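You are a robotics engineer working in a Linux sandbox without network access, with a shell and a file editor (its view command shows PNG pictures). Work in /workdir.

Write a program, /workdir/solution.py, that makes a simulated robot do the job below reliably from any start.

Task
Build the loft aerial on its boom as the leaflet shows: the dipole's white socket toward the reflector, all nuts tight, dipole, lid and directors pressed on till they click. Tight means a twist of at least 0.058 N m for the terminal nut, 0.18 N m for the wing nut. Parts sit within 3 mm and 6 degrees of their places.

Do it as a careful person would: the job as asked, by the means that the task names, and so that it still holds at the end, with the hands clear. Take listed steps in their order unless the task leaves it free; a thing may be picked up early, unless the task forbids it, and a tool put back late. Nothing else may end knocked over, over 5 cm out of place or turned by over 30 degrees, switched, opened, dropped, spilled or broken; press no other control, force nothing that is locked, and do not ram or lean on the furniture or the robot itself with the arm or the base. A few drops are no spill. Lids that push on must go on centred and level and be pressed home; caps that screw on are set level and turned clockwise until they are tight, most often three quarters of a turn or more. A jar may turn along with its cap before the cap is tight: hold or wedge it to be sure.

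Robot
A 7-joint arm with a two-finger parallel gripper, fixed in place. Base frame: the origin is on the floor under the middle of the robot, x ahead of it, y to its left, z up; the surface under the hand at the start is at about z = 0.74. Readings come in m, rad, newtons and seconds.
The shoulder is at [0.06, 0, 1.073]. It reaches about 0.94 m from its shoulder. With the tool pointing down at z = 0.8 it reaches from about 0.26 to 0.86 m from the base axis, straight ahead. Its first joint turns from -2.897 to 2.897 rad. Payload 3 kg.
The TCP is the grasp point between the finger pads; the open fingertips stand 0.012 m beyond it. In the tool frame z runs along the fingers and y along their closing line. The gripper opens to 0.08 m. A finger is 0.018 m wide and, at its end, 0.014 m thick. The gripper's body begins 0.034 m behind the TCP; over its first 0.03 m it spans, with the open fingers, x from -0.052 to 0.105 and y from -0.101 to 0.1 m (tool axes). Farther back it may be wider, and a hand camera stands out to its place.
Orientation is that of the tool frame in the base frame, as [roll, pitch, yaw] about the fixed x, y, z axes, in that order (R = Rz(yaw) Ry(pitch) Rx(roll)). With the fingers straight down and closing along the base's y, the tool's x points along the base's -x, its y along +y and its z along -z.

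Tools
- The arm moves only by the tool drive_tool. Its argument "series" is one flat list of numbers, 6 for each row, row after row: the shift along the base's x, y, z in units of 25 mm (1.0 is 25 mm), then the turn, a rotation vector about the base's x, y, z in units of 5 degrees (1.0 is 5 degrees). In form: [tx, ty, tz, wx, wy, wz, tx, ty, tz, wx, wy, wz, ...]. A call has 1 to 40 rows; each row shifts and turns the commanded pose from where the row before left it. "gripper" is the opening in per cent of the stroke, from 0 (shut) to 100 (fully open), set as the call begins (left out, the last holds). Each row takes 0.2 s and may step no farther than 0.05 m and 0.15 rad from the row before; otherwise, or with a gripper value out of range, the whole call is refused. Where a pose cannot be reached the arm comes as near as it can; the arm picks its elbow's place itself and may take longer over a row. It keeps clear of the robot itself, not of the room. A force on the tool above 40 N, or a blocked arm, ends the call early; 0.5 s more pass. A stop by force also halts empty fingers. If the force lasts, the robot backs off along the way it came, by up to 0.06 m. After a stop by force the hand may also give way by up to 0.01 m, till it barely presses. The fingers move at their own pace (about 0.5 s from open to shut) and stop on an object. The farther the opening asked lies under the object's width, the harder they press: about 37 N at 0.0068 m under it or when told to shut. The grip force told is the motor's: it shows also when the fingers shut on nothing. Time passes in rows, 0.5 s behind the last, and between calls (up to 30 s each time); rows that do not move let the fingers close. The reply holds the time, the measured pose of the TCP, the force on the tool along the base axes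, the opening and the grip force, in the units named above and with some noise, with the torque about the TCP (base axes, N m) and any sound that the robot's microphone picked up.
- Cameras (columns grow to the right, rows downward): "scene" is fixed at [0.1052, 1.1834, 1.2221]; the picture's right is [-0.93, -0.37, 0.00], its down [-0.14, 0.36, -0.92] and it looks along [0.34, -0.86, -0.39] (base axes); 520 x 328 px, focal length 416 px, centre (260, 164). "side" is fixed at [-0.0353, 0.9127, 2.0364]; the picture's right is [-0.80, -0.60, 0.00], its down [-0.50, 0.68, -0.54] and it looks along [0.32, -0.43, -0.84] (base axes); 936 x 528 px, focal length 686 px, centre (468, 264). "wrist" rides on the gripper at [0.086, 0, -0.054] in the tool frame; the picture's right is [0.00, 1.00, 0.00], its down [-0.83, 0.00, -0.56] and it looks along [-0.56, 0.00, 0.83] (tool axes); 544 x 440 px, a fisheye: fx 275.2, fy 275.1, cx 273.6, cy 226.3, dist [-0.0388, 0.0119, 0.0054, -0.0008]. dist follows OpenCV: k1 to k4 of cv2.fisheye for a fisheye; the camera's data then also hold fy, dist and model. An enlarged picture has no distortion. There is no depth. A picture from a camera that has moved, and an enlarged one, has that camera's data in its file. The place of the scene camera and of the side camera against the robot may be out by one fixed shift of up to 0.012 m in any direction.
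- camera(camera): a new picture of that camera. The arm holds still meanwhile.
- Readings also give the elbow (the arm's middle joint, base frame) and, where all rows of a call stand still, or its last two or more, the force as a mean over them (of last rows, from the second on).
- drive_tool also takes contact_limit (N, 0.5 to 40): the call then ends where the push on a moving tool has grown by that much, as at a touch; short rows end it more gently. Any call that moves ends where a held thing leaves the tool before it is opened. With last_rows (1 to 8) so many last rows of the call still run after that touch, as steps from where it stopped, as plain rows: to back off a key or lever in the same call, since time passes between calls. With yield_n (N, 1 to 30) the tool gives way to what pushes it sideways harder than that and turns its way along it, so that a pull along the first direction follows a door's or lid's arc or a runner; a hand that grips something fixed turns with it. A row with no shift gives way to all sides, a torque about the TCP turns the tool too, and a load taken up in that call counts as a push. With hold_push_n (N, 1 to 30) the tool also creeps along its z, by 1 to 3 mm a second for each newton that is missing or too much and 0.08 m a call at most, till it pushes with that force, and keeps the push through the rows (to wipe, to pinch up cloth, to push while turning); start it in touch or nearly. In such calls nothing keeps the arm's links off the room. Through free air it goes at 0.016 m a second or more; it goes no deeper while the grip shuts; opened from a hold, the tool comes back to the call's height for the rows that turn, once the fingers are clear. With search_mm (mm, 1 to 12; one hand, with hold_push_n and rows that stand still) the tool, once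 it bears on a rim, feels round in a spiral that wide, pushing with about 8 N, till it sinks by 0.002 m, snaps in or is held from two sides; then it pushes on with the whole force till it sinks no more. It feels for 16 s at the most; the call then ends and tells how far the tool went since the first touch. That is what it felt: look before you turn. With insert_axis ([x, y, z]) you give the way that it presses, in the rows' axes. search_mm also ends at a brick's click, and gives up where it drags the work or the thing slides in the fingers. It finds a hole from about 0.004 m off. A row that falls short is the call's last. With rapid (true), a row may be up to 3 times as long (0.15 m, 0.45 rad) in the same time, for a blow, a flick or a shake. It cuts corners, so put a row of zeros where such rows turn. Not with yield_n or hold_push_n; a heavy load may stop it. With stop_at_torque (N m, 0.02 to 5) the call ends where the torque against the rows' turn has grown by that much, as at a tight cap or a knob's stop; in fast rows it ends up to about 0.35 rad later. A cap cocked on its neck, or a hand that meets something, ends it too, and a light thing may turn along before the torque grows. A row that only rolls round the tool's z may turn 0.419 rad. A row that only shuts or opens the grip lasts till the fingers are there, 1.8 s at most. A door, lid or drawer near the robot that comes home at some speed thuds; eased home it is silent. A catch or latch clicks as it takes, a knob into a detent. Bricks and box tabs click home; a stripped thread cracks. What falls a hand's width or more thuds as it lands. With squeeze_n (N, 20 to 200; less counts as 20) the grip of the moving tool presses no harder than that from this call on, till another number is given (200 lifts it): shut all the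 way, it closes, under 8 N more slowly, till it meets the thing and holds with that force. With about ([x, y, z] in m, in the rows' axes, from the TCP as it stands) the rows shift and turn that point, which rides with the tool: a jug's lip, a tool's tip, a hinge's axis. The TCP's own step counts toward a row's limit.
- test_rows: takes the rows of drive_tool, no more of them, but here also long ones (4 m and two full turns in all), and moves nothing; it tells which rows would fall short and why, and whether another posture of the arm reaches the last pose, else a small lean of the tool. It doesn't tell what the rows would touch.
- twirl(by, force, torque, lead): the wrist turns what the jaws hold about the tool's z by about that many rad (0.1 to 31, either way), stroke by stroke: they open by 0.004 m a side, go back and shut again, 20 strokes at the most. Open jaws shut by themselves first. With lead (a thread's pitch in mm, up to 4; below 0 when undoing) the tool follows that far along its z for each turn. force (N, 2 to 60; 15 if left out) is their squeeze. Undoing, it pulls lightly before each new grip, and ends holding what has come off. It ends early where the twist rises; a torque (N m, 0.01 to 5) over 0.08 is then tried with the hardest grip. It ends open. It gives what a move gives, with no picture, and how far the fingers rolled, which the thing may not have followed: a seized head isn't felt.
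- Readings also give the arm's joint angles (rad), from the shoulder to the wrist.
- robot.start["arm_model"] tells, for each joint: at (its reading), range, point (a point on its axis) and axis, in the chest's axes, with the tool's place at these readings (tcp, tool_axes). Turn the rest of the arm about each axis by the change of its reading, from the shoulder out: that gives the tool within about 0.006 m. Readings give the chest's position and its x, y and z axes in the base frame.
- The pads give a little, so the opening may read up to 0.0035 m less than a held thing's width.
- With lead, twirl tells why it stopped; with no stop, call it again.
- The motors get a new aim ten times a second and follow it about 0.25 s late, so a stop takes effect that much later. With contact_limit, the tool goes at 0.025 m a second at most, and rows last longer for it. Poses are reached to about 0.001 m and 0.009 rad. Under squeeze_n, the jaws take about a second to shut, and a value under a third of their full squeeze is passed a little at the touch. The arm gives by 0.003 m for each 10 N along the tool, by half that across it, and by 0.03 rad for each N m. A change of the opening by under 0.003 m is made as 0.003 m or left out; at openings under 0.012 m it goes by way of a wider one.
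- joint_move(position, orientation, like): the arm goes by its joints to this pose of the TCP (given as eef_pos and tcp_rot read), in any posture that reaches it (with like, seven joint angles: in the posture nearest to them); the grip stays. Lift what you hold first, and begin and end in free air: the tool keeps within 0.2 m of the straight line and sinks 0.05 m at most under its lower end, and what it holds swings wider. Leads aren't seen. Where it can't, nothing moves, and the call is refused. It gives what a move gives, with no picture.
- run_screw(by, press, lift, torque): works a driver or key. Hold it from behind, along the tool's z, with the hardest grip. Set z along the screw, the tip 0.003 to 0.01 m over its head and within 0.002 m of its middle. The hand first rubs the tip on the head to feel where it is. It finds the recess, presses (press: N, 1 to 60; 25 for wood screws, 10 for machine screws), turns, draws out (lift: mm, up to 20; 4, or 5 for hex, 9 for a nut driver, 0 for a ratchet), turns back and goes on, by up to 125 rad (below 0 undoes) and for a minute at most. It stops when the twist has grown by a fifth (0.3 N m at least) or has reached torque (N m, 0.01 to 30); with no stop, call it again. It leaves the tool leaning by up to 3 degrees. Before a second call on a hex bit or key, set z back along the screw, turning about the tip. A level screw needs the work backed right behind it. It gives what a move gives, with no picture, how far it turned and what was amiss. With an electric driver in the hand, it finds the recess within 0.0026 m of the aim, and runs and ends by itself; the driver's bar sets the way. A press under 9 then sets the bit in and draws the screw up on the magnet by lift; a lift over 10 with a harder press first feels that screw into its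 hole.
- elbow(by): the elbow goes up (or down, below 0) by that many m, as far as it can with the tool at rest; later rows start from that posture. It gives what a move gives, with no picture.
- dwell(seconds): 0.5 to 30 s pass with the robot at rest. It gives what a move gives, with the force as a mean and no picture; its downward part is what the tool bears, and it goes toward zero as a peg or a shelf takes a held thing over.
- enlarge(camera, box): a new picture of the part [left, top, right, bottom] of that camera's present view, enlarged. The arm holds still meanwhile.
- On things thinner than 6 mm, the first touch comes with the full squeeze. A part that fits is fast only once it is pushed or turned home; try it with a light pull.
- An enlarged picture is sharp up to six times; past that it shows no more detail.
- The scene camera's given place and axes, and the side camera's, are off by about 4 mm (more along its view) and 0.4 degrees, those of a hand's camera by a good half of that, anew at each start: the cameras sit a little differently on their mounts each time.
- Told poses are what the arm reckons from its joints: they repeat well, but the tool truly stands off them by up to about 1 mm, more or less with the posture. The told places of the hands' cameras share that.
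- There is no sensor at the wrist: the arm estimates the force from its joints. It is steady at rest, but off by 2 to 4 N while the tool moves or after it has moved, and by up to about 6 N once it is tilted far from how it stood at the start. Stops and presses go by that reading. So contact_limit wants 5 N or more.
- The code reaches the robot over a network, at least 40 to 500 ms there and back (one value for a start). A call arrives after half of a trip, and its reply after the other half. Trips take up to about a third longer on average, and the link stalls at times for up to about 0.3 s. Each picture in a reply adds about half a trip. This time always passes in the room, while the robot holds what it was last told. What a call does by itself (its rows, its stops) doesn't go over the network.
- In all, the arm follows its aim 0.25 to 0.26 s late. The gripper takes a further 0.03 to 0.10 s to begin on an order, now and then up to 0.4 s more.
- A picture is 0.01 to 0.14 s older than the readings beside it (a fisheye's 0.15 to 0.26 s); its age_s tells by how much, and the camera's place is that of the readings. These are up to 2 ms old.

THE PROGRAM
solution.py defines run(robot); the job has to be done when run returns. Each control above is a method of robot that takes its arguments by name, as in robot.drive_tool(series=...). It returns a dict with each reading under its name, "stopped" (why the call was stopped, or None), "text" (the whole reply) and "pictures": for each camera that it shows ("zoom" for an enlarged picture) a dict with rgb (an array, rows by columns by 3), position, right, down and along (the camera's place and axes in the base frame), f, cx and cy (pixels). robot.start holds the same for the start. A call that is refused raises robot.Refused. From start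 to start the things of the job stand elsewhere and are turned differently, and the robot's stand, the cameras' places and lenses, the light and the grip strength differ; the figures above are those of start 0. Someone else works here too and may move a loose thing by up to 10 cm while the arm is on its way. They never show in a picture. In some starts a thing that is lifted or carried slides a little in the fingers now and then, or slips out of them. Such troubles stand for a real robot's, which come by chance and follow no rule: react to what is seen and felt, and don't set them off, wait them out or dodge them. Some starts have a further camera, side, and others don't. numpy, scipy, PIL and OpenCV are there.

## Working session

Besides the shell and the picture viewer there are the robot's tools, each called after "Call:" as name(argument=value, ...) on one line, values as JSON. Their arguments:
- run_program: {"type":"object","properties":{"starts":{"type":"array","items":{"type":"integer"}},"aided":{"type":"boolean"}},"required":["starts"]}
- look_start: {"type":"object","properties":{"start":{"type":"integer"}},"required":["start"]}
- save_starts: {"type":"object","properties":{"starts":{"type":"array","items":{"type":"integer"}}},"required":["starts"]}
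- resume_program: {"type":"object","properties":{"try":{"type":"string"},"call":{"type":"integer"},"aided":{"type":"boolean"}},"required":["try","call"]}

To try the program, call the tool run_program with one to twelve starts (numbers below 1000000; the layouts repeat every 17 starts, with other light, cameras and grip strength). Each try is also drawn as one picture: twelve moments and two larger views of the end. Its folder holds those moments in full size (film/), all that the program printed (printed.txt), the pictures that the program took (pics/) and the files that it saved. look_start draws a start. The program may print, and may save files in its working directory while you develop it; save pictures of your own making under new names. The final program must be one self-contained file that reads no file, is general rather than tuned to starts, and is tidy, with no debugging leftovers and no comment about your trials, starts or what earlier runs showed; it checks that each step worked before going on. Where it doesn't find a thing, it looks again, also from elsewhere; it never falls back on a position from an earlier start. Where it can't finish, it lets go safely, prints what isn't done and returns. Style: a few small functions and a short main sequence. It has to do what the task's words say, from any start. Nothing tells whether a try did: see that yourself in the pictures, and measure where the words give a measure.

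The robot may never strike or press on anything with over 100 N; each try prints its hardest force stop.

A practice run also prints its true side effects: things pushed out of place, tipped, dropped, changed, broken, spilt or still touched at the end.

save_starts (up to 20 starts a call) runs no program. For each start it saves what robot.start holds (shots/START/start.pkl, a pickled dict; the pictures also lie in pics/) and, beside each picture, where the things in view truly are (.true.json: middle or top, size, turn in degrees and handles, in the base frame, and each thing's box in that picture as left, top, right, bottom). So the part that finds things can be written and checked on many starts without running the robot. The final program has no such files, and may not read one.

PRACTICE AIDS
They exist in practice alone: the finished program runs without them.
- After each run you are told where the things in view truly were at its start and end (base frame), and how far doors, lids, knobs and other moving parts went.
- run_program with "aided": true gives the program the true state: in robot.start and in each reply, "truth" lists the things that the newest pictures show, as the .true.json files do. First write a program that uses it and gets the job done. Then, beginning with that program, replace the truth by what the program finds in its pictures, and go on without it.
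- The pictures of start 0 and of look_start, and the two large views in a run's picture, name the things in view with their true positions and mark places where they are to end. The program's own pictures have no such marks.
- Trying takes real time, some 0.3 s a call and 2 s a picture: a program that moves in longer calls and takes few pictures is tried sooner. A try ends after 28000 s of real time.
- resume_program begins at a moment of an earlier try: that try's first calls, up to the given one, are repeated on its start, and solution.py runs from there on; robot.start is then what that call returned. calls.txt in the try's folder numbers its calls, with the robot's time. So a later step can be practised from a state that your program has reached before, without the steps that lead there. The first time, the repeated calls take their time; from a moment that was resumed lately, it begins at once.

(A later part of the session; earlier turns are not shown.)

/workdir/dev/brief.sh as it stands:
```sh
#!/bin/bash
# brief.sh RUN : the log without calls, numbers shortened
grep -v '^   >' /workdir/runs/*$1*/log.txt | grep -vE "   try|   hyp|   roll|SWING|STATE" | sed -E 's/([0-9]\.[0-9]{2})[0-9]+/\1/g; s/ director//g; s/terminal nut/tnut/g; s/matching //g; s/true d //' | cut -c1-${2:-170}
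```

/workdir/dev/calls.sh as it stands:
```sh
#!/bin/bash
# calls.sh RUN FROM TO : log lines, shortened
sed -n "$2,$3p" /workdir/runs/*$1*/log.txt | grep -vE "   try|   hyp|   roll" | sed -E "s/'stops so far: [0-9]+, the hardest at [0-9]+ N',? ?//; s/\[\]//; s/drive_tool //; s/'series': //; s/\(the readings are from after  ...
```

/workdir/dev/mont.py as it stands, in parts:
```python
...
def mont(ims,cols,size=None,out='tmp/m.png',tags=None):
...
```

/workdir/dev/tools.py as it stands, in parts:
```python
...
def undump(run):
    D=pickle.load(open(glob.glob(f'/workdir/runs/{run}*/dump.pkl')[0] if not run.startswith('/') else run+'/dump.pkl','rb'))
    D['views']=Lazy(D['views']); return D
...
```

```bash
cd /workdir && dev/brief.sh 038_start253 190 | grep -vE "^survey|^seat |^down|^gripped" | head -120
```

```text
leaflet 0.94 0.99 0.88 
found red 0.74 0.99 0.89 [[-0.5, 0.8, 0.6] tilt 0 yaw -5.0 vs -6.0]
found blue 0.85 0.99 0.89 [[0.1, 1.7, 0.6] tilt 0 yaw -1.0 vs -0.8]
found blue 0.77 0.97 0.89 [[0.6, 2.1, 0.2] tilt 90 yaw 127.0 vs 128.9]
found blue 0.80 0.99 0.86 [[-0.6, 1.8, 0.2] tilt 90 yaw 175.0 vs 173.2]
found yellow 0.64 0.94 0.77 [[-0.8, 1.0, 0.2] tilt 90 yaw -147.0 vs -147.6]
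found yellow 0.71 0.99 0.86 [[-0.0, 1.4, 0.2] tilt 90 yaw 11.0 vs 10.3]
found tnut 0.70 0.99 0.70 [[-0.2, -0.5, 0.4] tilt 90 yaw 160.0 vs -176.6]
found tnut 0.70 0.99 0.75 [[0.1, 0.2, 0.4] tilt 90 yaw 96.0 vs -115.0]
found lid 0.69 0.99 0.82 [[0.6, 2.6, 0.3] tilt 0 yaw 22.0 vs 21.8]
found red 0.67 0.99 0.84 [[0.6, 0.0, 0.2] tilt 90 yaw -159.0 vs -162.2]
found board 0.92 0.80 1.0 [[-0.3, 4.2, 0.1] tilt 0 yaw -177.0 vs 2.8]
found wing nut 0.65 0.99 0.87 [[-0.7, 1.7, 0.2] tilt 90 yaw -22.0 vs -17.8]
found dipole 0.88 0.93 0.80 [[-0.4, 3.3, 0.3] tilt 0 yaw 147.0 vs 147.1]
found reflector 0.92 0.99 0.85 [[0.7, 1.3, 0.3] tilt 0 yaw -79.0 vs -78.9]
==== STEP 0 reflector t 83.2
locate 15 wing nut as wing nut True q 0.85 sight 0.99 edges 0.88 moved 0.96 up 0.0 [[0.8, 0.6, 0.2] tilt 90 yaw -22.0 vs -22.6]
locate 16 dipole as dipole True q 0.95 sight 0.95 edges 0.80 moved 0.97 up 1.0 [[-0.2, 0.3, 0.3] tilt 0 yaw 147.0 vs 147.5]
PREP dipole hold 2 twist 0.0 margin 0.00 lean -18.0 -18.0 to [0.25, 0.17] tilt [0.0, 0.0]
standoff 17 0.78 [-0.96, 1.51, 0.0] 0.32 [[-1.2, 1.8, 0.3] tilt 0 yaw 147.0 vs 147.2]
TROUBLE INJECTED drop of dipole
found dipole 0.59 0.87 0.60 [[8.4, 6.3, -30.7] tilt 23 yaw 85.0 vs 80.3]
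locate 20 dipole as lid True q 0.65 sight 0.99 edges 0.69 moved 5.77 up 1.0 [[136.2, 236.9, 0.3] tilt 0 yaw 22.0 vs 87.6]
   space dipole 0.9 150 1.2 0.5 [[-0.0, 0.4, 0.4] tilt 23 yaw 85.0 vs 83.6]
   space dipole 0.65 27 -0.3 -3.6 [[0.1, 0.4, 1.0] tilt 23 yaw 85.0 vs -96.5]
   space dipole 0.58 -11 16.0 -1.0 [[-0.9, 0.1, -2.1] tilt 23 yaw 85.0 vs -95.6]
   space dipole 0.66 31 -0.5 -2.3 [[0.1, 0.5, 0.1] tilt 23 yaw 85.0 vs -96.4]
   space dipole 0.33 -119 -23.2 -0.1 [[-1.5, 20.2, -3.7] tilt 23 yaw 85.0 vs 83.8]
   space dipole 0.37 -121 -14.5 -2.6 [[-2.1, 12.5, -7.0] tilt 23 yaw 85.0 vs 77.3]
   space dipole 0.82 110 1.3 0.4 [[1.5, 14.6, 0.3] tilt 23 yaw 85.0 vs -96.5]
   space dipole 0.91 160 1.2 0.9 [[-0.1, 0.4, 0.7] tilt 23 yaw 85.0 vs 83.4]
ROUND 24 dipole LEANS [[-0.1, 0.4, 0.7] tilt 23 yaw 85.0 vs 83.4]
PREP dipole hold 3 twist 0.0 margin 0.00 lean 0.0 -25.0 to [0.13, 0.13] tilt [23.0, 3.0]
standoff 25 0.86 [-1.23, 0.38, 0.0] 0.18 [[-1.3, 0.8, 0.7] tilt 23 yaw 85.0 vs 83.6]
locate 26 dipole as dipole True q 0.80 sight 0.99 edges 0.86 moved 2.36 up 1.0 [[0.1, 0.8, 0.3] tilt 0 yaw 24.0 vs 22.8]
locate 27 tnut as tnut True q 0.91 sight 0.99 edges 0.87 moved 1.18 up 0.0 [[0.1, 1.5, 0.4] tilt 90 yaw 96.0 vs 96.1]
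locate 28 lid as lid True q 0.97 sight 0.99 edges 1.0 moved 1.24 up 1.0 [[-0.1, 1.1, 0.3] tilt 0 yaw 22.0 vs 22.3]
PREP lid hold rough twist 45.60 margin 0.00 lean -50.0 -50.0 to [0.25, -0.13] tilt [0.0, 0.0]
standoff 29 0.99 [-0.82, 0.36, 0.0] 0.02 [[-0.9, 1.4, 0.3] tilt 0 yaw 22.0 vs 22.3]
TROUBLE INJECTED drop of lid
found lid 0.93 0.88 0.95 [[0.3, 0.8, 0.1] tilt 90 yaw -95.0 vs 139.0]
locate 31 lid as lid True q 0.94 sight 0.85 edges 0.94 moved 0.36 up 0.0 [[0.7, 0.8, 0.1] tilt 90 yaw -95.0 vs -40.8]
PREP lid hold rough twist 58.66 margin 0.00 lean 16.0 16.0 to [0.71, 0.05] tilt [90.0, 90.0]
standoff 32 0.75 [-1.74, 0.62, 0.0] 2.04 [[-1.4, 1.0, 0.1] tilt 90 yaw -95.0 vs -42.9]
in hand 33 lid 0.01 [0.03, -0.02, -0.13] [-0.00, 0.06, -0.00] [[-18.9, 7.7, 5.5] tilt 119 yaw -148.0 vs -1.1] [0.02, 0.05, 0.03, 0.02, 0.05, 0.05, 0.03, 0.04, 0.02, 0.1, 0.04, 0.05, 0.06]
TROUBLE the lid touched down early
found lid 0.89 0.96 0.87 [[-2.0, 1.6, 0.3] tilt 180 yaw 150.0 vs 148.4]
locate 40 lid as lid True q 0.96 sight 0.87 edges 0.95 moved 1.30 up -1.0 [[-0.1, 1.1, 0.3] tilt 180 yaw 150.0 vs 150.1]
locate 41 board as board True q 0.93 sight 0.99 edges 1.0 moved 1.88 up 1.0 [[-0.8, 2.1, 0.1] tilt 0 yaw -177.0 vs 2.9]
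PREP board hold 1 twist 0.0 margin 0.00 lean 0.0 0.0 to [0.65, 0.06] tilt [0.0, 0.0]
standoff 42 0.99 [-0.87, -0.86, 0.0] 0.19 [[-1.7, 1.2, 0.1] tilt 0 yaw -177.0 vs 3.1]
TROUBLE INJECTED drop of board
found board 0.93 0.99 1.0 [[-0.3, 1.1, 0.1] tilt 0 yaw -18.0 vs 162.1]
locate 44 lid as lid True q 0.96 sight 0.88 edges 0.99 moved 0.28 up -1.0 [[-0.4, 1.2, 0.3] tilt 180 yaw 150.0 vs 150.1]
locate 45 dipole as dipole True q 0.86 sight 0.99 edges 0.78 moved 1.38 up 1.0 [[-0.1, 1.6, 0.3] tilt 0 yaw 24.0 vs 24.4]
PREP dipole hold 0 twist 0.0 margin 0.00 lean 0.0 0.0 to [0.53, 0.09] tilt [0.0, 0.0]
standoff 46 0.83 [-0.78, -1.14, 0.0] 0.10 [[-0.9, 0.4, 0.3] tilt 0 yaw 24.0 vs 24.3]
locate 47 dipole as dipole True q 0.82 sight 0.99 edges 0.83 moved 1.58 up 1.0 [[-1.5, 1.5, 0.3] tilt 0 yaw -15.0 vs -15.5]
locate 48 blue as blue True q 0.78 sight 0.99 edges 0.92 moved 2.38 up 0.0 [[-0.9, 1.5, 0.2] tilt 90 yaw 127.0 vs 126.8]
PREP blue hold 15 twist 0.0 margin 0.00 lean 0.0 0.0 to [0.73, 0.06] tilt [90.0, 90.0]
standoff 49 0.95 [1.76, -0.66, 0.0] 0.35 [[0.9, 0.8, 0.2] tilt 90 yaw 127.0 vs 127.2]
TROUBLE INJECTED drop of blue
found blue 0.85 0.69 0.88 [[-0.0, 0.7, 0.2] tilt 90 yaw 110.0 vs -72.4]
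locate 51 blue as blue True q 0.80 sight 0.82 edges 0.83 moved 0.99 up 0.0 [[0.7, 0.0, 0.2] tilt 90 yaw 110.0 vs -70.3]
PREP blue hold 17 twist 0.0 margin 0.00 lean 16.0 16.0 to [0.73, 0.06] tilt [90.0, 90.0]
standoff 52 0.97 [-1.47, 0.21, 0.0] 0.05 [[-0.8, 0.2, 0.2] tilt 90 yaw 110.0 vs -70.4]
   narrow 0.00 0.87
   narrow 0.00 0.91
locate 53 blue as blue True q 0.65 sight 0.99 edges 0.76 moved 0.96 up 0.0 [[0.4, 1.2, 0.2] tilt 90 yaw -89.0 vs 91.1]
locate 54 reflector as reflector True q 0.88 sight 0.99 edges 0.72 moved 0.56 up 1.0 [[-0.0, 0.4, 0.3] tilt 0 yaw -79.0 vs -78.8]
PREP reflector hold 1 twist 0.0 margin 0.00 lean 32.0 32.0 to [-0.12, -0.08] tilt [0.0, 0.0]
standoff 55 0.72 [-0.07, 0.39, 0.0] 0.11 [[-0.1, 0.8, 0.3] tilt 0 yaw -79.0 vs -79.0]
TROUBLE INJECTED drop of reflector
found reflector 0.55 0.84 0.68 [[-18.4, 5.5, -17.8] tilt 60 yaw -9.0 vs -9.1]
locate 63 reflector as reflector False q 0.47 sight 0.90 edges 0.53 moved 21.89 up 0.0 [[2.9, 0.4, -17.8] tilt 60 yaw -9.0 vs 170.8]
   space reflector 0.51 -239 6.7 -1.0 [[-9.8, 1.5, -4.7] tilt 60 yaw -9.0 vs 170.5]
   space reflector 0.53 -175 -5.8 -0.9 [[4.6, 0.2, -2.3] tilt 60 yaw -9.0 vs 173.8]
   space reflector 0.41 -446 -5.1 -1.0 [[-14.6, 4.4, -12.8] tilt 60 yaw -9.0 vs 163.2]
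   space reflector 0.37 -525 -3.6 15.2 [[16.4, -2.1, 4.0] tilt 60 yaw -9.0 vs 177.4]
   space reflector 0.45 -420 -5.5 11.6 [[1.0, 13.2, 16.0] tilt 60 yaw -9.0 vs 172.6]
   space reflector 0.38 -514 -20.2 14.2 [[-15.8, 24.9, -24.4] tilt 60 yaw -9.0 vs -9.9]
   space reflector 0.37 -641 -6.4 5.7 [[-20.7, 13.8, -31.5] tilt 60 yaw -9.0 vs -17.2]
   space reflector 0.38 -577 3.7 -0.5 [[-13.8, 6.8, 5.9] tilt 60 yaw -9.0 vs 163.9]
ROUND 67 reflector  [[-18.4, 5.5, -17.8] tilt 60 yaw -9.0 vs -9.1]
found reflector 0.55 0.83 0.61 [[-18.4, 3.2, -17.8] tilt 60 yaw -9.0 vs 170.9]
locate 72 reflector as reflector False q 0.28 sight 0.82 edges 0.52 moved 8.10 up 0.77 [[-26.2, 4.0, -15.9] tilt 60 yaw -9.0 vs 170.8]
   space reflector 0.69 243 1.2 0.6 [[-0.8, 1.2, 1.6] tilt 60 yaw -9.0 vs 170.8]
   space reflector 0.41 -455 3.4 -1.0 [[-14.2, 3.3, -7.9] tilt 60 yaw -9.0 vs 166.9]
   space reflector 0.42 -439 -6.9 3.8 [[8.6, -6.7, 1.3] tilt 60 yaw -9.0 vs 174.2]
   space reflector 0.49 -285 0.5 12.2 [[2.5, 2.3, 11.1] tilt 60 yaw -9.0 vs 173.2]
   space reflector 0.36 -404 -8.9 20.0 [[19.4, -1.1, 0.0] tilt 60 yaw -9.0 vs -177.7]
   space reflector 0.36 -607 -9.6 11.8 [[-22.4, -3.1, -19.9] tilt 60 yaw -9.0 vs -175.5]
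   space reflector 0.41 -499 -8.7 -0.9 [[-0.3, -19.4, 7.3] tilt 60 yaw -9.0 vs 171.6]
   space reflector 0.37 -462 -4.4 20.0 [[-11.2, 22.0, -13.4] tilt 60 yaw -9.0 vs -12.9]
ROUND 76 reflector LEANS [[-0.8, 1.2, 1.6] tilt 60 yaw -9.0 vs 170.8]
PREP reflector hold 1 twist 0.0 margin 0.00 lean -0.0 30.0 to [-0.12, -0.10] tilt [118.0, 88.0]
standoff 77 0.66 [1.69, -0.58, 0.0] 0.08 [[0.9, 0.6, 1.6] tilt 60 yaw -9.0 vs 170.9]
locate 78 reflector as reflector True q 0.78 sight 0.99 edges 0.83 moved 2.40 up 0.0 [[0.5, 0.1, 0.2] tilt 90 yaw -9.0 vs -9.2]
PREP reflector hold 1 twist 0.0 margin 0.00 lean 30.0 -56.0 to [-0.13, -0.10] tilt [90.0, 0.0]
standoff 79 0.82 [-0.35, -0.23, 0.0] 0.03 [[0.2, -0.1, 0.2] tilt 90 yaw -9.0 vs -9.3]
locate 80 reflector as reflector True q 0.84 sight 0.99 edges 0.77 moved 0.71 up 1.0 [[-1.1, 0.8, 0.3] tilt 0 yaw 151.0 vs 150.7]
MOUNT reflector hold 0 margin 0.00 q7 0.77
standoff 81 0.91 [0.33, -0.89, 0.0] 0.24 [[-0.7, -0.0, 0.3] tilt 0 yaw 151.0 vs 151.0]
in hand 82 reflector 0.82 [-1.08, 0.52, -1.35] [0.04, -0.02, -0.12] [[1.6, -0.5, 1.6] tilt 0 yaw -90.0 vs -89.6] 
   where [-0.53, 0.04, 41.44]
   where [-0.63, -0.05, 41.44]
   where [0.15, 0.77, 1.52]
   where [0.15, 0.77, 1.52]
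seated 83 reflector 0.91 [1.10, -0.50, 1.27] [-0.11, 0.51, 0.00] [[0.3, 1.1, 0.3] tilt 0 yaw -90.0 vs -90.1]
==== STEP 2 dipole t 941.9
locate 84 lid as lid True q 0.97 sight 0.90 edges 0.98 moved 0.36 up -1.0 [[0.7, 0.1, 0.3] tilt 180 yaw 155.0 vs 154.9]
locate 85 board as board True q 0.95 sight 0.99 edges 0.99 moved 0.71 up 1.0 [[1.1, 0.7, 0.1] tilt 0 yaw -18.0 vs 161.9]
PREP board hold 1 twist 0.0 margin 0.00 lean 0.0 0.0 to [0.33, 0.12] tilt [0.0, 0.0]
standoff 86 0.99 [-0.30, -0.55, 0.0] 0.10 [[0.8, 0.2, 0.1] tilt 0 yaw -18.0 vs 162.0]
locate 87 board as board True q 0.92 sight 0.99 edges 1.0 moved 0.49 up 1.0 [[-0.6, 0.2, 0.1] tilt 0 yaw -38.0 vs 142.2]
locate 88 lid as lid True q 0.96 sight 0.90 edges 0.99 moved 0.41 up -1.0 [[0.3, -0.1, 0.3] tilt 180 yaw 155.0 vs 154.9]
TROUBLE the hand cannot get at the lid
found lid 0.94 0.87 0.98 [[0.5, 0.6, 0.3] tilt 180 yaw 155.0 vs 154.9]
locate 90 lid as lid True q 0.97 sight 0.89 edges 0.98 moved 0.59 up -1.0 [[0.3, -0.0, 0.3] tilt 180 yaw 155.0 vs 154.9]
TROUBLE the hand cannot get at the lid
```

View /workdir/runs/038_start253/film.png

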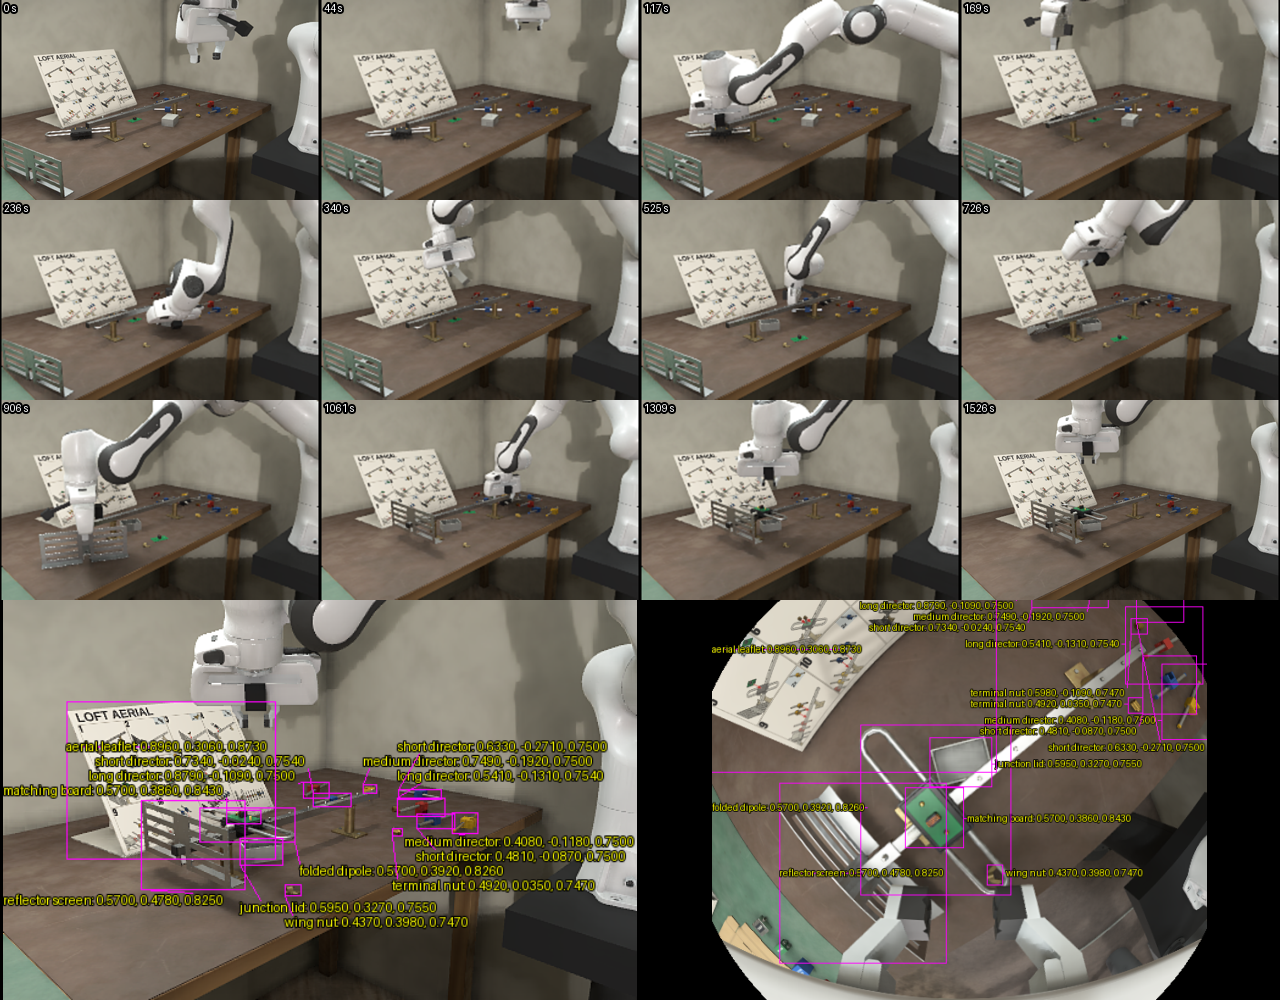

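```bash
cd /workdir && grep -n "touched down early" runs/038_start253/log.txt | head -1; n=$(grep -n "touched down early" runs/038_start253/log.txt | head -1 | cut -d: -f1); dev/calls.sh 038_start253 $((n-16)) $((n+2)) 200
```

```text
215:TROUBLE the lid touched down early
   > 282.2 joint_move {} p [0.613, 0.3582, 0.8704] F [0.5, -2.6, -0.2] Tz -0.09 w 0.068 0.0  
   > 283.5 {2} p [0.6127, 0.3583, 0.8133] F [-0.6, -1.9, 1.1] Tz -0.04 w 0.068 0.0  
standoff 32 0.7558 [-1.7447, 0.6291, 0.0] 2.0416 [true d [-1.4, 1.0, 0.1] tilt 90 yaw -95.0 vs -42.9]
   > 286.4 {2, cl: 8} p [0.6044, 0.3578, 0.778] F [-1.3, -1.6, 0.6] Tz -0.06 w 0.068 0.0  
   > 287.4 {1, cl: 8} p [0.6042, 0.3576, 0.7781] F [-0.3, -0.8, 0.1] Tz -0.04 w 0.068 0.0  
   > 289.5 {4, gripper: 0.0, squeeze_n: 60} p [0.6042, 0.3576, 0.778] F [-0.4, -0.8, 0.1] Tz -0.05 w 0.0194 30.6  
gripped 19.4 55.9221 [0.1406, -0.1712, 0.0864]
   > 293.1 {9, cl: 12} p [0.6257, 0.3349, 0.8127] F [2.9, -2.1, -1.7] Tz 0.21 w 0.0162 31.0  
   > 294.1 {1} p [0.6258, 0.335, 0.813] F [4.7, -1.6, -1.4] Tz 0.4 w 0.0158 31.7  
   > 303.0 {40} p [0.6745, 0.103, 0.8574] F [-1.1, -1.2, 1.4] Tz 0.01 w 0.013 30.8  
   > 311.9 {40} p [0.657, -0.1571, 0.8879] F [-1.5, -1.9, -0.1] Tz -0.13 w 0.013 30.9  
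   > 315.5 {13} p [0.6354, -0.2343, 0.9209] F [-0.1, -0.7, -1.6] Tz -0.01 w 0.013 30.9  
   > 316.9 {3} p [0.6388, -0.2367, 0.8123] F [-0.1, -2.2, 0.9] Tz 0.07 w 0.013 30.7  
   > 318.6 {2, cl: 8} p [0.6385, -0.2361, 0.8035] F [-2.1, -1.0, 2.0] Tz 0.05 w 0.013 31.0 stopped in row 1: the force on the tool changed by as much as was asked; the commanded pose now lies on the r
down [-0.0247, -0.3261, 25.5864]
in hand 33 lid 0.0171 [0.0352, -0.0238, -0.1369] [-0.003, 0.0669, -0.0034] [true d [-18.9, 7.7, 5.5] tilt 119 yaw -148.0 vs -1.1] [0.02, 0.05, 0.03, 0.02, 0.05, 0.05, 0.03, 0.04, 0.02, 0.1, 0.04, 0.05
TROUBLE the lid touched down early
   > 322.0 {2, cl: 15} p [0.6387, -0.2358, 0.8432] F [-0.9, 1.0, -0.1] Tz 0.0 w 0.013 31.3  
   > 330.9 {40} p [0.6761, -0.0138, 0.8909] F [-0.2, -3.5, 0.3] Tz -0.1 w 0.013 30.9  
```

```bash
cd /workdir && dev/brief.sh 038_start254 170 | grep -vE "^survey|^seat |^down|^gripped|   space|^standoff" | sed -n '12,110p'
```

```text
found board 0.87 0.99 1.0 [[-1.3, -1.5, 0.1] tilt 0 yaw 56.0 vs 55.6]
found wing nut 0.72 0.55 0.92 [[1.8, -1.1, 0.2] tilt 90 yaw 32.0 vs 20.2]
found dipole 0.85 0.59 0.95 [[0.1, -1.9, 0.3] tilt 0 yaw -85.0 vs -84.3]
found reflector 0.66 0.99 0.80 [[-0.6, -0.8, 0.3] tilt 0 yaw 94.0 vs 93.5]
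==== STEP 0 reflector t 90.3
locate 15 wing nut as yellow False q -0.98 sight 0.10 edges 0.0 moved 72.14 up 1.0 [[-286.5, 388.4, 4.6] tilt 90 yaw -174.0 vs 97.5]
found wing nut 0.55 0.99 0.85 [[-2.6, -2.8, 0.2] tilt 90 yaw 32.0 vs 39.8]
locate 17 wing nut as wing nut True q 0.86 sight 0.99 edges 1.0 moved 2.67 up 0.0 [[-0.7, -0.9, 0.2] tilt 90 yaw 32.0 vs 31.2]
locate 18 dipole as dipole True q 0.94 sight 0.99 edges 0.95 moved 1.17 up 1.0 [[-0.8, -2.3, 0.3] tilt 0 yaw -85.0 vs -84.8]
locate 19 board as board True q 0.93 sight 0.99 edges 1.0 moved 1.67 up 1.0 [[-1.3, -0.8, 0.1] tilt 0 yaw 56.0 vs 55.9]
PREP board hold rough twist 23.66 margin 0.00 lean -30.0 -30.0 to [0.67, 0.16] tilt [0.0, 0.0]
TROUBLE INJECTED drop of board
found board 0.86 0.99 1.0 [[0.5, -0.9, 0.1] tilt 0 yaw 83.0 vs 82.9]
locate 22 board as board True q 0.91 sight 0.99 edges 1.0 moved 0.39 up 1.0 [[0.8, -1.1, 0.1] tilt 0 yaw 83.0 vs 82.9]
PREP board hold 1 twist 0.0 margin 0.00 lean 0.0 0.0 to [0.47, 0.16] tilt [0.0, 0.0]
locate 24 board as board True q 0.92 sight 0.99 edges 1.0 moved 1.50 up 1.0 [[-1.2, -0.6, 0.1] tilt 0 yaw 103.0 vs 103.0]
locate 25 tnut as tnut True q 0.94 sight 0.99 edges 0.87 moved 2.60 up 0.0 [[0.3, -0.9, 0.4] tilt 90 yaw -79.0 vs -79.1]
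PREP tnut hold 6 twist 0.0 margin 0.00 lean 32.0 32.0 to [0.62, 0.12] tilt [90.0, 90.0]
TROUBLE the tnut is not where it was
found tnut 0.74 0.99 0.60 [[-1.7, -1.3, 0.4] tilt 90 yaw -120.0 vs -112.9]
locate 28 tnut as tnut True q 0.91 sight 0.99 edges 0.97 moved 2.72 up 0.0 [[1.0, -1.7, 0.4] tilt 90 yaw -120.0 vs -120.0]
PREP tnut hold rough twist 21.84 margin 0.00 lean -30.0 -30.0 to [0.71, -0.08] tilt [90.0, 90.0]
locate 30 tnut as tnut True q 0.93 sight 0.99 edges 0.87 moved 4.20 up 0.0 [[0.5, 0.1, 0.4] tilt 90 yaw -49.0 vs -48.7]
locate 31 tnut as tnut True q 0.73 sight 0.99 edges 0.91 moved 1.20 up 0.0 [[-1.1, -1.1, 0.4] tilt 90 yaw 170.0 vs 170.1]
PREP tnut hold 7 twist 0.0 margin 0.00 lean -30.0 -30.0 to [0.54, 0.07] tilt [90.0, 90.0]
locate 33 tnut as tnut True q 0.94 sight 0.99 edges 0.87 moved 1.86 up 0.0 [[-1.0, -0.3, 0.4] tilt 90 yaw 50.0 vs 50.1]
locate 34 lid as lid True q 0.95 sight 0.99 edges 1.0 moved 1.54 up 1.0 [[-1.2, -0.3, 0.3] tilt 0 yaw -74.0 vs 106.5]
PREP lid hold 2 twist 0.0 margin 0.00 lean 0.0 0.0 to [0.21, 0.12] tilt [0.0, 0.0]
TROUBLE INJECTED drop of lid
found lid 0.92 0.90 0.88 [[0.4, -2.2, -13.7] tilt 154 yaw -8.0 vs 170.1]
locate 37 lid as reflector False q 0.40 sight 0.33 edges 0.0 moved 75.35 up 1.0 [[8.4, -145.6, 0.3] tilt 0 yaw 94.0 vs -155.0]
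ROUND 41 lid  [[0.4, -2.2, -13.7] tilt 154 yaw -8.0 vs 170.1]
found lid 0.90 0.95 0.75 [[-1.1, -5.4, -13.7] tilt 154 yaw -8.0 vs 171.9]
locate 43 lid as dipole False q 0.38 sight 0.73 edges 0.0 moved 17.61 up 1.0 [[16.3, -54.6, 0.3] tilt 0 yaw -84.0 vs -5.0]
ROUND 47 lid  [[-1.1, -5.4, -13.7] tilt 154 yaw -8.0 vs 171.9]
found lid 0.90 0.95 0.77 [[-1.1, -5.7, -13.7] tilt 154 yaw -8.0 vs 172.0]
locate 49 lid as lid True q 0.88 sight 0.90 edges 0.63 moved 13.68 up 0.0 [[7.3, 0.7, -4.9] tilt 154 yaw -8.0 vs 173.8]
ROUND 53 lid  [[-1.1, -5.7, -13.7] tilt 154 yaw -8.0 vs 172.0]
TROUBLE the hand cannot get at the lid
found lid 0.91 0.94 0.70 [[-0.9, -5.3, -13.7] tilt 154 yaw -8.0 vs 171.4]
locate 55 lid as reflector False q 0.42 sight 0.33 edges 0.0 moved 76.03 up 1.0 [[10.0, -145.7, 0.3] tilt 0 yaw 94.0 vs -155.0]
ROUND 59 lid  [[-0.9, -5.3, -13.7] tilt 154 yaw -8.0 vs 171.4]
found lid 0.91 0.93 0.79 [[-1.1, -5.4, -13.7] tilt 154 yaw -8.0 vs 171.9]
locate 61 lid as dipole False q 0.36 sight 0.72 edges 0.0 moved 17.61 up 1.0 [[16.3, -54.5, 0.3] tilt 0 yaw -84.0 vs -5.0]
ROUND 65 lid  [[-1.1, -5.4, -13.7] tilt 154 yaw -8.0 vs 171.9]
found lid 0.90 0.95 0.78 [[-1.1, -5.4, -13.7] tilt 154 yaw -8.0 vs 172.0]
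locate 67 lid as lid True q 0.88 sight 0.91 edges 0.64 moved 13.54 up 0.0 [[7.2, 0.6, -4.9] tilt 154 yaw -8.0 vs 173.6]
ROUND 71 lid  [[-1.1, -5.4, -13.7] tilt 154 yaw -8.0 vs 172.0]
PREP lid hold rough twist 58.96 margin 0.00 lean -40.0 -40.0 to [0.68, 0.19] tilt [90.0, 90.0]
TROUBLE the grip on the lid missed
found lid 0.91 0.78 0.71 [[-1.4, -4.4, -15.7] tilt 149 yaw 6.0 vs 6.5]
locate 74 lid as reflector False q 0.37 sight 0.31 edges 0.0 moved 81.06 up 1.0 [[-4.0, -121.2, 0.3] tilt 0 yaw 94.0 vs 180.0]
ROUND 78 lid  [[-1.4, -4.4, -15.7] tilt 149 yaw 6.0 vs 6.5]
found lid 0.92 0.78 0.69 [[0.9, -3.9, -15.7] tilt 149 yaw 6.0 vs 5.9]
locate 80 lid as dipole False q 0.38 sight 0.68 edges 0.0 moved 13.88 up 1.0 [[-15.7, -55.9, 0.3] tilt 0 yaw -84.0 vs 22.5]
ROUND 84 lid  [[0.9, -3.9, -15.7] tilt 149 yaw 6.0 vs 5.9]
found lid 0.91 0.79 0.65 [[-0.3, -4.4, -15.7] tilt 149 yaw 6.0 vs 7.1]
locate 86 lid as lid True q 0.89 sight 0.92 edges 0.73 moved 20.11 up 0.0 [[-3.4, -6.5, 4.1] tilt 149 yaw 6.0 vs 97.1]
ROUND 90 lid  [[-0.3, -4.4, -15.7] tilt 149 yaw 6.0 vs 7.1]
PREP lid hold 3 twist 0.0 margin 0.00 lean 30.0 -56.0 to [0.65, 0.18] tilt [90.0, 0.0]
TROUBLE the lid is not where it was
found lid 0.91 0.79 0.73 [[-0.5, -4.4, -15.7] tilt 149 yaw 6.0 vs 6.0]
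locate 93 blue as blue True q 0.82 sight 0.99 edges 0.86 moved 1.57 up 0.0 [[-0.6, -1.0, 0.2] tilt 90 yaw 109.0 vs 108.7]
PREP blue hold 13 twist 0.0 margin 0.00 lean -18.0 -18.0 to [0.65, 0.18] tilt [90.0, 90.0]
TROUBLE INJECTED drop of blue
found blue 0.91 0.99 0.91 [[-1.3, -0.7, 0.2] tilt 90 yaw -34.0 vs 146.0]
locate 96 blue as blue True q 0.84 sight 0.99 edges 0.86 moved 0.50 up 0.0 [[-0.8, -0.6, 0.2] tilt 90 yaw -34.0 vs 146.2]
PREP blue hold 2 twist 0.0 margin 0.00 lean -52.0 34.0 to [0.67, 0.14] tilt [90.0, 0.0]
   narrow 0.00 0.87
   narrow 0.00 0.91
locate 98 blue as blue True q 0.76 sight 0.99 edges 0.85 moved 2.24 up 1.0 [[0.0, -1.3, 0.6] tilt 0 yaw 146.0 vs 146.3]
locate 99 blue as blue True q 0.66 sight 0.99 edges 0.84 moved 1.43 up 0.0 [[-0.3, 0.1, 0.2] tilt 90 yaw -96.0 vs -95.7]
PREP blue hold 2 twist 0.0 margin 0.00 lean 34.0 -52.0 to [0.63, 0.20] tilt [90.0, 0.0]
TROUBLE INJECTED drop of blue
found blue 0.70 0.56 0.62 [[-2.1, -1.3, -2.4] tilt 167 yaw -33.0 vs 147.3]
locate 102 blue as blue True q 0.75 sight 0.68 edges 0.71 moved 1.30 up 1.0 [[-0.9, -1.9, -2.4] tilt 167 yaw -33.0 vs 146.2]
ROUND 106 blue LEANS [[-1.2, -1.2, 1.2] tilt 167 yaw -33.0 vs -36.1]
PREP blue hold rough twist 22.33 margin 0.00 lean -30.0 -25.0 to [0.67, 0.22] tilt [166.0, 165.0]
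TROUBLE a move fell short (out of reach)
TROUBLE a move fell short (out of reach)
TROUBLE a move fell short (out of reach)
TROUBLE a move fell short (out of reach)
FORGET yellow 0.26 [[-13.7, 14.3, 0.2] tilt 90 yaw 116.0 vs -177.8]
FORGET red 0.40 [[0.3, 16.4, 0.6] tilt 0 yaw -3.0 vs 170.0]
found yellow 0.76 0.81 0.93 [[-2.0, -1.7, 0.2] tilt 90 yaw 116.0 vs 121.4]
FORGET blue 0.46 [[-0.7, -1.7, 0.6] tilt 0 yaw 146.0 vs 147.9]
found red 0.63 0.99 0.82 [[-1.2, -2.2, 0.6] tilt 0 yaw -3.0 vs -3.6]
found blue 0.85 0.92 0.88 [[-2.0, -1.6, 0.2] tilt 90 yaw 37.0 vs 35.4]
locate 114 blue as blue False q 0.35 sight 0.97 edges 0.28 moved 43.75 up -1.0 [[-45.5, -3.6, 4.6] tilt 90 yaw 37.0 vs 79.3]
ROUND 118 blue  [[-2.0, -1.6, 0.2] tilt 90 yaw 37.0 vs 35.4]
FORGET blue 0.13 [[-143.0, -50.2, 8.2] tilt 90 yaw 37.0 vs -34.5]
found blue 0.89 0.99 0.93 [[-1.0, -2.0, 0.6] tilt 0 yaw 146.0 vs 145.4]
locate 124 blue as blue False q 0.15 sight 0.99 edges 0.0 moved 4.41 up 1.0 [[3.5, -2.0, 0.6] tilt 0 yaw 146.0 vs 30.0]
ROUND 128 blue  [[-1.0, -2.0, 0.6] tilt 0 yaw 146.0 vs 145.4]
FORGET tnut 0.5 [[-2.1, -0.2, 0.4] tilt 90 yaw 50.0 vs 48.1]
FORGET yellow 0.38 [[-2.3, -1.9, 0.2] tilt 90 yaw 116.0 vs 117.9]
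found blue 0.50 0.82 0.68 [[-12.1, -13.5, 4.6] tilt 90 yaw 37.0 vs 134.8]
found blue 0.89 0.99 0.84 [[-1.2, -1.5, 0.6] tilt 0 yaw 146.0 vs 147.3]
found tnut 0.70 0.99 0.82 [[-0.2, -1.1, 0.4] tilt 90 yaw 50.0 vs -114.6]
```

```bash
cd /workdir && n=$(grep -n "a move fell short" runs/038_start254/log.txt | head -1 | cut -d: -f1); dev/calls.sh 038_start254 $((n-22)) $((n+30)) 260 | grep -v space
```

```text
ROUND 106 blue director LEANS [true d [-1.2, -1.2, 1.2] tilt 167 yaw -33.0 vs -36.1]
PREP blue director hold rough twist 22.335 margin 0.001 lean -30.0 -25.0 to [0.6749, 0.2244] tilt [166.0, 165.0]
   > 973.3 {4, gripper: 25.273074804357414} p [0.5041, 0.0854, 1.025] F [1.0, -1.1, -1.5] Tz 0.08 w 0.0201 0.0  
   > 982.2 {40} p [0.5014, 0.1318, 0.97] F [0.8, 1.7, 0.3] Tz 0.04 w 0.0201 0.0  
   > 991.1 {40} p [0.4056, 0.022, 0.877] F [2.1, 0.4, -0.1] Tz 0.02 w 0.0201 0.0  
   > 992.5 {3} p [0.39, 0.0137, 0.8703] F [0.9, 0.4, -1.4] Tz 0.04 w 0.0201 0.0  
   > 993.8 {2} p [0.3902, 0.0129, 0.7908] F [1.4, 0.5, -0.4] Tz 0.0 w 0.0201 0.0  
standoff 107 0.7178 [-0.7927, -1.9646, 0.0] 1.6512 [true d [-2.0, -3.2, 1.2] tilt 167 yaw -33.0 vs -34.5]
   > 996.7 {2, cl: 8} p [0.3998, 0.0183, 0.7564] F [0.4, -0.1, -0.5] Tz 0.06 w 0.0201 0.0  
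   > 997.8 {1, cl: 8} p [0.3998, 0.0181, 0.7566] F [0.3, -0.1, -0.5] Tz 0.06 w 0.0201 0.0  
   > 998.8 {1, cl: 8} p [0.4001, 0.0174, 0.7566] F [-1.2, 1.1, -0.7] Tz -0.01 w 0.0201 0.1  
   > 1000.7 {4, gripper: 0.0, squeeze_n: 60} p [0.3995, 0.0173, 0.7572] F [0.3, -0.4, 2.1] Tz 0.12 w 0.0066 32.1  
gripped 6.6 15.0185 [-0.7414, 0.1015, 0.8116]
   > 1007.0 {15, cl: 12} p [0.3318, -0.0557, 0.7908] F [1.3, -0.6, -2.1] Tz 0.13 w 0.0066 32.0  
   > 1008.0 {1} p [0.3317, -0.0557, 0.7907] F [1.2, -0.7, -1.9] Tz 0.13 w 0.0066 31.9  
   > 1011.4 {40} p [0.3315, -0.0548, 0.9976] F [-0.7, 1.4, -2.0] Tz -0.07 w 0.0066 31.7  [out of reach, approached as far as the arm can: row 6 (row 6: joint 5, 6 at its end (1 is at the shoulder); short by 0.012 m and 0.0 rad)]
TROUBLE a move fell short (out of reach)
   > 1012.5 {1, cl: 15} p [0.3318, -0.0551, 0.9978] F [-0.6, 1.6, -1.9] Tz -0.06 w 0.0066 31.3  
   > 1017.6 {29} p [0.4173, -0.0654, 1.2219] F [-0.3, 0.4, -0.1] Tz 0.09 w 0.0066 32.1  [out of reach, approached as far as the arm can: row 20 (row 20: joint 5, 6 at its end (1 is at the shoulder); short by 0.006 m and 0.035 rad)]
   > 1018.6 {1, cl: 15} p [0.4174, -0.0653, 1.2219] F [1.5, 0.1, 0.1] Tz 0.22 w 0.0066 32.2  
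   > 1023.5 {28} p [0.3977, -0.052, 1.301] F [0.8, 0.5, 0.5] Tz 0.05 w 0.0066 31.8  [out of reach, approached as far as the arm can: row 19 (row 19: joint 5, 6 at its end (1 is at the shoulder); short by 0.015 m and 0.087 rad)]
   > 1024.5 {1, cl: 15} p [0.3977, -0.0521, 1.301] F [0.7, 0.5, 0.3] Tz 0.03 w 0.0066 32.0  
   > 1029.4 {28} p [0.3971, -0.0432, 1.3153] F [0.7, 0.0, -0.4] Tz 0.18 w 0.0066 31.4  [out of reach, approached as far as the arm can: row 19 (row 19: joint 5, 6 at its end (1 is at the shoulder); short by 0.016 m and 0.07 rad)]
   > 1043.8 {38} p [0.5955, 0.1413, 1.2418] F [1.5, 0.5, -0.1] Tz 0.11 w 0.0066 32.3  [out of reach, approached as far as the arm can: row 24 (row 24: joint 5, 6 at its end (1 is at the shoulder); short by 0.009 m and 0.052 rad)]
TROUBLE a move fell short (out of reach)
   > 1044.8 {1, cl: 15} p [0.5956, 0.1409, 1.2417] F [1.6, 0.6, 0.0] Tz 0.1 w 0.0066 31.7  
   > 1051.4 {40} p [0.4481, -0.0417, 1.3356] F [1.5, 1.7, -1.6] Tz 0.08 w 0.0066 32.2  [out of reach, approached as far as the arm can: row 27 (row 27: joint 5, 6 at its end (1 is at the shoulder); short by 0.008 m and 0.052 rad)]
   > 1052.5 {1, cl: 15} p [0.4481, -0.0417, 1.3355] F [-0.2, 1.0, -1.9] Tz 0.06 w 0.0066 31.7  
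   > 1057.5 {31} p [0.3939, -0.0344, 1.3342] F [-0.1, 1.1, -0.8] Tz 0.01 w 0.0066 32.5  [out of reach, approached as far as the arm can: row 20 (row 20: joint 5, 6 at its end (1 is at the shoulder); short by 0.007 m and 0.052 rad)]
   > 1058.5 {1, cl: 15} p [0.3941, -0.0345, 1.3343] F [0.4, 1.1, -0.6] Tz 0.04 w 0.0066 31.6  
   > 1063.2 {27} p [0.3981, -0.0344, 1.3168] F [1.3, 1.7, -0.4] Tz 0.07 w 0.0066 31.1  [out of reach, approached as far as the arm can: row 18 (row 18: joint 5, 6 at its end (1 is at the shoulder); short by 0.016 m and 0.087 rad)]
   > 1080.5 {40} p [0.5845, 0.1054, 1.2741] F [0.2, -0.1, -0.4] Tz 0.14 w 0.0066 32.5  
   > 1082.7 {31} p [0.5802, 0.1473, 1.1979] F [1.1, 0.2, -0.3] Tz 0.07 w 0.0066 31.8  [out of reach, approached as far as the arm can: row 7 (row 7: joint 5, 6 at its end (1 is at the shoulder); short by 0.005 m and 0.035 rad)]
TROUBLE a move fell short (out of reach)
   > 1083.7 {1, cl: 15} p [0.5807, 0.1469, 1.1977] F [1.5, -0.3, -1.0] Tz 0.11 w 0.0066 32.2  
   > 1091.5 {40} p [0.452, -0.0383, 1.3103] F [2.0, 0.3, 0.2] Tz 0.11 w 0.0066 32.0  [out of reach, approached as far as the arm can: row 33 (row 33: joint 5, 6 at its end (1 is at the shoulder); short by 0.004 m and 0.035 rad)]
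   > 1092.5 {1, cl: 15} p [0.4523, -0.0385, 1.3104] F [2.1, 0.3, -0.1] Tz 0.1 w 0.0066 31.5  
   > 1097.3 {30} p [0.396, -0.0396, 1.3305] F [0.3, 0.3, -0.4] Tz 0.06 w 0.0066 31.6  [out of reach, approached as far as the arm can: row 19 (row 19: joint 5, 6 at its end (1 is at the shoulder); short by 0.006 m and 0.035 rad)]
   > 1098.4 {1, cl: 15} p [0.3961, -0.0395, 1.3307] F [0.2, 0.4, -0.2] Tz 0.07 w 0.0066 32.1  
   > 1103.0 {28} p [0.3973, -0.0364, 1.3227] F [1.3, 1.5, 0.4] Tz 0.12 w 0.0066 32.1  [out of reach, approached as far as the arm can: row 18 (row 18: joint 5, 6 at its end (1 is at the shoulder); short by 0.008 m and 0.035 rad)]
   > 1109.6 {40} p [0.6252, 0.1772, 1.2766] F [1.0, 0.5, -1.4] Tz 0.03 w 0.0066 32.0  [out of reach, approached as far as the arm can: row 27 (row 27: joint 5, 6 at its end (1 is at the shoulder); short by 0.025 m and 0.105 rad)]
TROUBLE a move fell short (out of reach)
   > 1110.6 {2, cl: 15} p [0.6239, 0.1763, 1.2799] F [0.8, 1.0, -2.3] Tz 0.06 w 0.0066 32.0  [out of reach, approached as far as the arm can: row 1 (row 1: joint 5, 6 at its end (1 is at the shoulder); short by 0.016 m and 0.0 rad)]
   > 1119.4 {39} p [0.5312, 0.0811, 0.991] F [3.0, 0.2, -0.5] Tz 0.11 w 0.0066 32.4  
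   > 1120.8 joint_move {} p [0.5312, 0.0813, 0.9914] F [1.4, 0.4, -1.1] Tz 0.12 w 0.0066 32.0  
   > 1121.8 {1} p [0.5314, 0.0803, 0.9914] F [1.5, 0.0, -0.7] Tz 0.13 w 0.0066 31.6  
FORGET yellow director 0.2603 [true d [-13.7, 14.3, 0.2] tilt 90 yaw 116.0 vs -177.8]
```

```bash
cd /workdir && dev/brief.sh 038_start254 150 | grep -vE "^seat |^down|^gripped|   space|^standoff" | awk '/TROUBLE the blue was not found/{f=1} f' | head -40; grep -n "space lid" runs/038_start254/log.txt | head -8 | cut -c1-150
```

```text
TROUBLE the blue was not found
survey 150 missing ['blue', 'blue', 'blue']
survey 151 missing ['blue', 'blue', 'blue']
survey 152 missing ['blue', 'blue', 'blue']
survey 153 missing ['blue', 'blue', 'blue']
found blue 0.88 0.99 0.89 [[-0.9, -1.5, 0.6] tilt 0 yaw 146.0 vs 147.6]
survey 154 missing ['blue', 'blue']
FORGET blue 0.47 [[-0.9, -1.5, 0.6] tilt 0 yaw 146.0 vs 147.6]
found blue 0.87 0.91 0.90 [[-1.8, -1.5, 0.2] tilt 90 yaw 37.0 vs 35.7]
survey 155 missing ['blue', 'blue']
survey 156 missing ['blue', 'blue']
survey 157 missing ['blue', 'blue']
FORGET dipole 0.44 [[-1.0, -0.7, 0.3] tilt 0 yaw -84.0 vs -83.6]
FORGET lid 0.45 [[-1.5, -5.8, -15.7] tilt 149 yaw 6.0 vs 9.0]
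found lid 0.75 0.99 0.73 [[41.4, 60.4, -6.9] tilt 149 yaw 6.0 vs 90.7]
survey 158 missing ['dipole', 'blue', 'blue']
FORGET lid 0.16 [[41.4, 60.4, -6.9] tilt 149 yaw 6.0 vs 90.7]
found lid 0.78 0.99 0.68 [[280.5, 79.2, -6.9] tilt 149 yaw 6.0 vs -89.6]
survey 159 missing ['dipole', 'blue', 'blue']
ROUND 163 blue  False
ROUND 167 blue  False
ROUND 171 blue  False
FORGET reflector 0.38 [[-1.4, -2.4, 0.3] tilt 0 yaw 94.0 vs 93.3]
found dipole 0.68 0.99 0.77 [[-0.7, -2.3, 0.3] tilt 0 yaw -84.0 vs -84.2]
survey 172 missing ['reflector', 'blue', 'blue']
FORGET lid 0.0 [[280.5, 79.2, -6.9] tilt 149 yaw 6.0 vs -89.6]
found lid 0.82 0.99 0.74 [[331.9, 161.0, -6.9] tilt 149 yaw 6.0 vs 90.0]
survey 173 missing ['reflector', 'blue', 'blue']
survey 174 missing ['reflector', 'blue', 'blue']
FORGET lid 0.13 [[331.9, 161.0, -6.9] tilt 149 yaw 6.0 vs 90.0]
found lid 0.89 0.74 0.75 [[2.3, -4.6, -15.7] tilt 149 yaw 6.0 vs -0.2]
survey 175 missing ['reflector', 'blue', 'blue']
survey 176 missing ['reflector', 'blue', 'blue']
survey 177 missing ['reflector', 'blue', 'blue']
found blue 0.76 0.99 0.89 [[1.0, -4.3, 0.6] tilt 0 yaw 146.0 vs 145.4]
survey 178 missing ['reflector', 'blue']
FORGET yellow 0.18 [[-1.4, -1.0, 0.2] tilt 90 yaw 116.0 vs 120.8]
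survey 179 missing ['reflector', 'yellow', 'blue']
survey 180 missing ['reflector', 'yellow', 'blue']
survey 181 missing ['reflector', 'yellow', 'blue']
281:   space lid 0.54 -19 -5.3 8.2 [true d [-1.3, -5.0, 3.1] tilt 154 yaw -8.0 vs 33.7]
282:   space lid 0.51 -27 -2.1 11.0 [true d [-1.5, -6.2, 4.9] tilt 154 yaw -8.0 vs -8.3]
283:   space lid 0.65 18 -11.3 -8.5 [true d [-3.8, 0.3, -1.3] tilt 154 yaw -8.0 vs -8.0]
284:   space lid 0.45 -56 -4.6 1.4 [true d [-0.5, 2.1, 7.8] tilt 154 yaw -8.0 vs -2.2]
285:   space lid 0.38 -72 -1.6 6.4 [true d [-8.4, -4.4, 9.7] tilt 154 yaw -8.0 vs 132.7]
286:   space lid 0.53 -29 -6.3 1.3 [true d [-1.6, 1.3, 7.5] tilt 154 yaw -8.0 vs 163.7]
287:   space lid 0.38 -71 -2.4 -5.5 [true d [-1.1, 1.5, 12.1] tilt 154 yaw -8.0 vs 4.7]
288:   space lid 0.38 -80 -7.0 0.8 [true d [4.0, -3.6, -2.9] tilt 154 yaw -8.0 vs -33.1]
```

```bash
cd /workdir && cat > /tmp/v.py <<'E'
exec(open('/workdir/dev/tools.py').read())
D=undump('038_start254'); V=D['views']; print(len(V))
mont([V[i].rgb for i in (38,39,158,172,len(V)-30,len(V)-20)],3,(480,400))
E
python3 /tmp/v.py; cat dev/mont.py; dev/brief.sh 038_start254 200 | grep -E "reflector" | grep -v survey | tail -12
```

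```text
1250
import sys,pickle,cv2,numpy as np
def mont(ims,cols,size=None,out='tmp/m.png',tags=None):
    size=size or 544
    res=[]
    for i,im in enumerate(ims):
        h,w=im.shape[:2]; k=size/max(h,w)
        im=cv2.resize(im,(int(w*k),int(h*k)),interpolation=cv2.INTER_AREA)
        c=np.zeros((size,size,3),np.uint8); c[:im.shape[0],:im.shape[1]]=im
        if tags: cv2.putText(c,str(tags[i]),(4,16),0,0.5,(255,255,0),1)
        res.append(c)
    while len(res)%cols: res.append(res[0]*0)
    cv2.imwrite('/workdir/'+out,np.vstack([np.hstack(res[j:j+cols]) for j in range(0,len(res),cols)])[...,::-1])
if __name__=='__main__':
    S=pickle.load(open(sys.argv[1]+'/shots.pkl','rb'))
    idx=eval(sys.argv[2]) if len(sys.argv)>2 else range(len(S))
    cols=int(sys.argv[3]) if len(sys.argv)>3 else 3
    size=int(sys.argv[4]) if len(sys.argv)>4 else 544
    mont([S[i]['pic']['rgb'] for i in idx],cols,size,tags=[f"{i} {S[i]['tag']}" for i in idx])
locate 1236 reflector as reflector False q 0.38 sight 0.99 edges 0.58 moved 3.60 up 1.0 [[-0.9, -4.7, 0.3] tilt 0 yaw 94.0 vs 94.8]
   space reflector 0.19 -266 -3.3 16.4 [[323.3, -198.9, 13.5] tilt 0 yaw 94.0 vs -92.6]
   space reflector 0.26 -247 1.0 16.1 [[298.1, -196.5, 23.3] tilt 0 yaw 94.0 vs -93.0]
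   space reflector 0.24 -128 22.8 20.0 [[315.0, -132.7, 26.8] tilt 0 yaw 94.0 vs -87.6]
   space reflector 0.23 -199 9.8 20.0 [[304.9, -194.1, 43.8] tilt 0 yaw 94.0 vs 84.7]
   space reflector 0.25 -119 1.9 14.0 [[283.0, -196.0, 47.7] tilt 0 yaw 94.0 vs 77.9]
   space reflector 0.29 -123 8.5 13.3 [[263.2, -191.2, 52.2] tilt 0 yaw 94.0 vs 78.7]
   space reflector 0.32 -134 21.3 9.0 [[295.5, -197.6, 42.2] tilt 0 yaw 94.0 vs -87.9]
   space reflector 0.32 -126 35.8 20.0 [[279.4, -136.0, 26.2] tilt 0 yaw 94.0 vs -91.0]
ROUND 1240 reflector  [[-0.1, -1.2, 0.3] tilt 0 yaw 94.0 vs 93.5]
TROUBLE the reflector was not found
found reflector 0.67 0.99 0.81 [[-0.4, -1.1, 0.3] tilt 0 yaw 94.0 vs 93.5]Traceback (most recent call last):
  File "/tmp/v.py", line 3, in <module>
    mont([V[i].rgb for i in (38,39,158,172,len(V)-30,len(V)-20)],3,(480,400))
    ~~~~^^^^^^^^^^^^^^^^^^^^^^^^^^^^^^^^^^^^^^^^^^^^^^^^^^^^^^^^^^^^^^^^^^^^^
  File "/workdir/dev/mont.py", line 6, in mont
    h,w=im.shape[:2]; k=size/max(h,w)
                        ~~~~^~~~~~~~~
TypeError: unsupported operand type(s) for /: 'tuple' and 'int'
```

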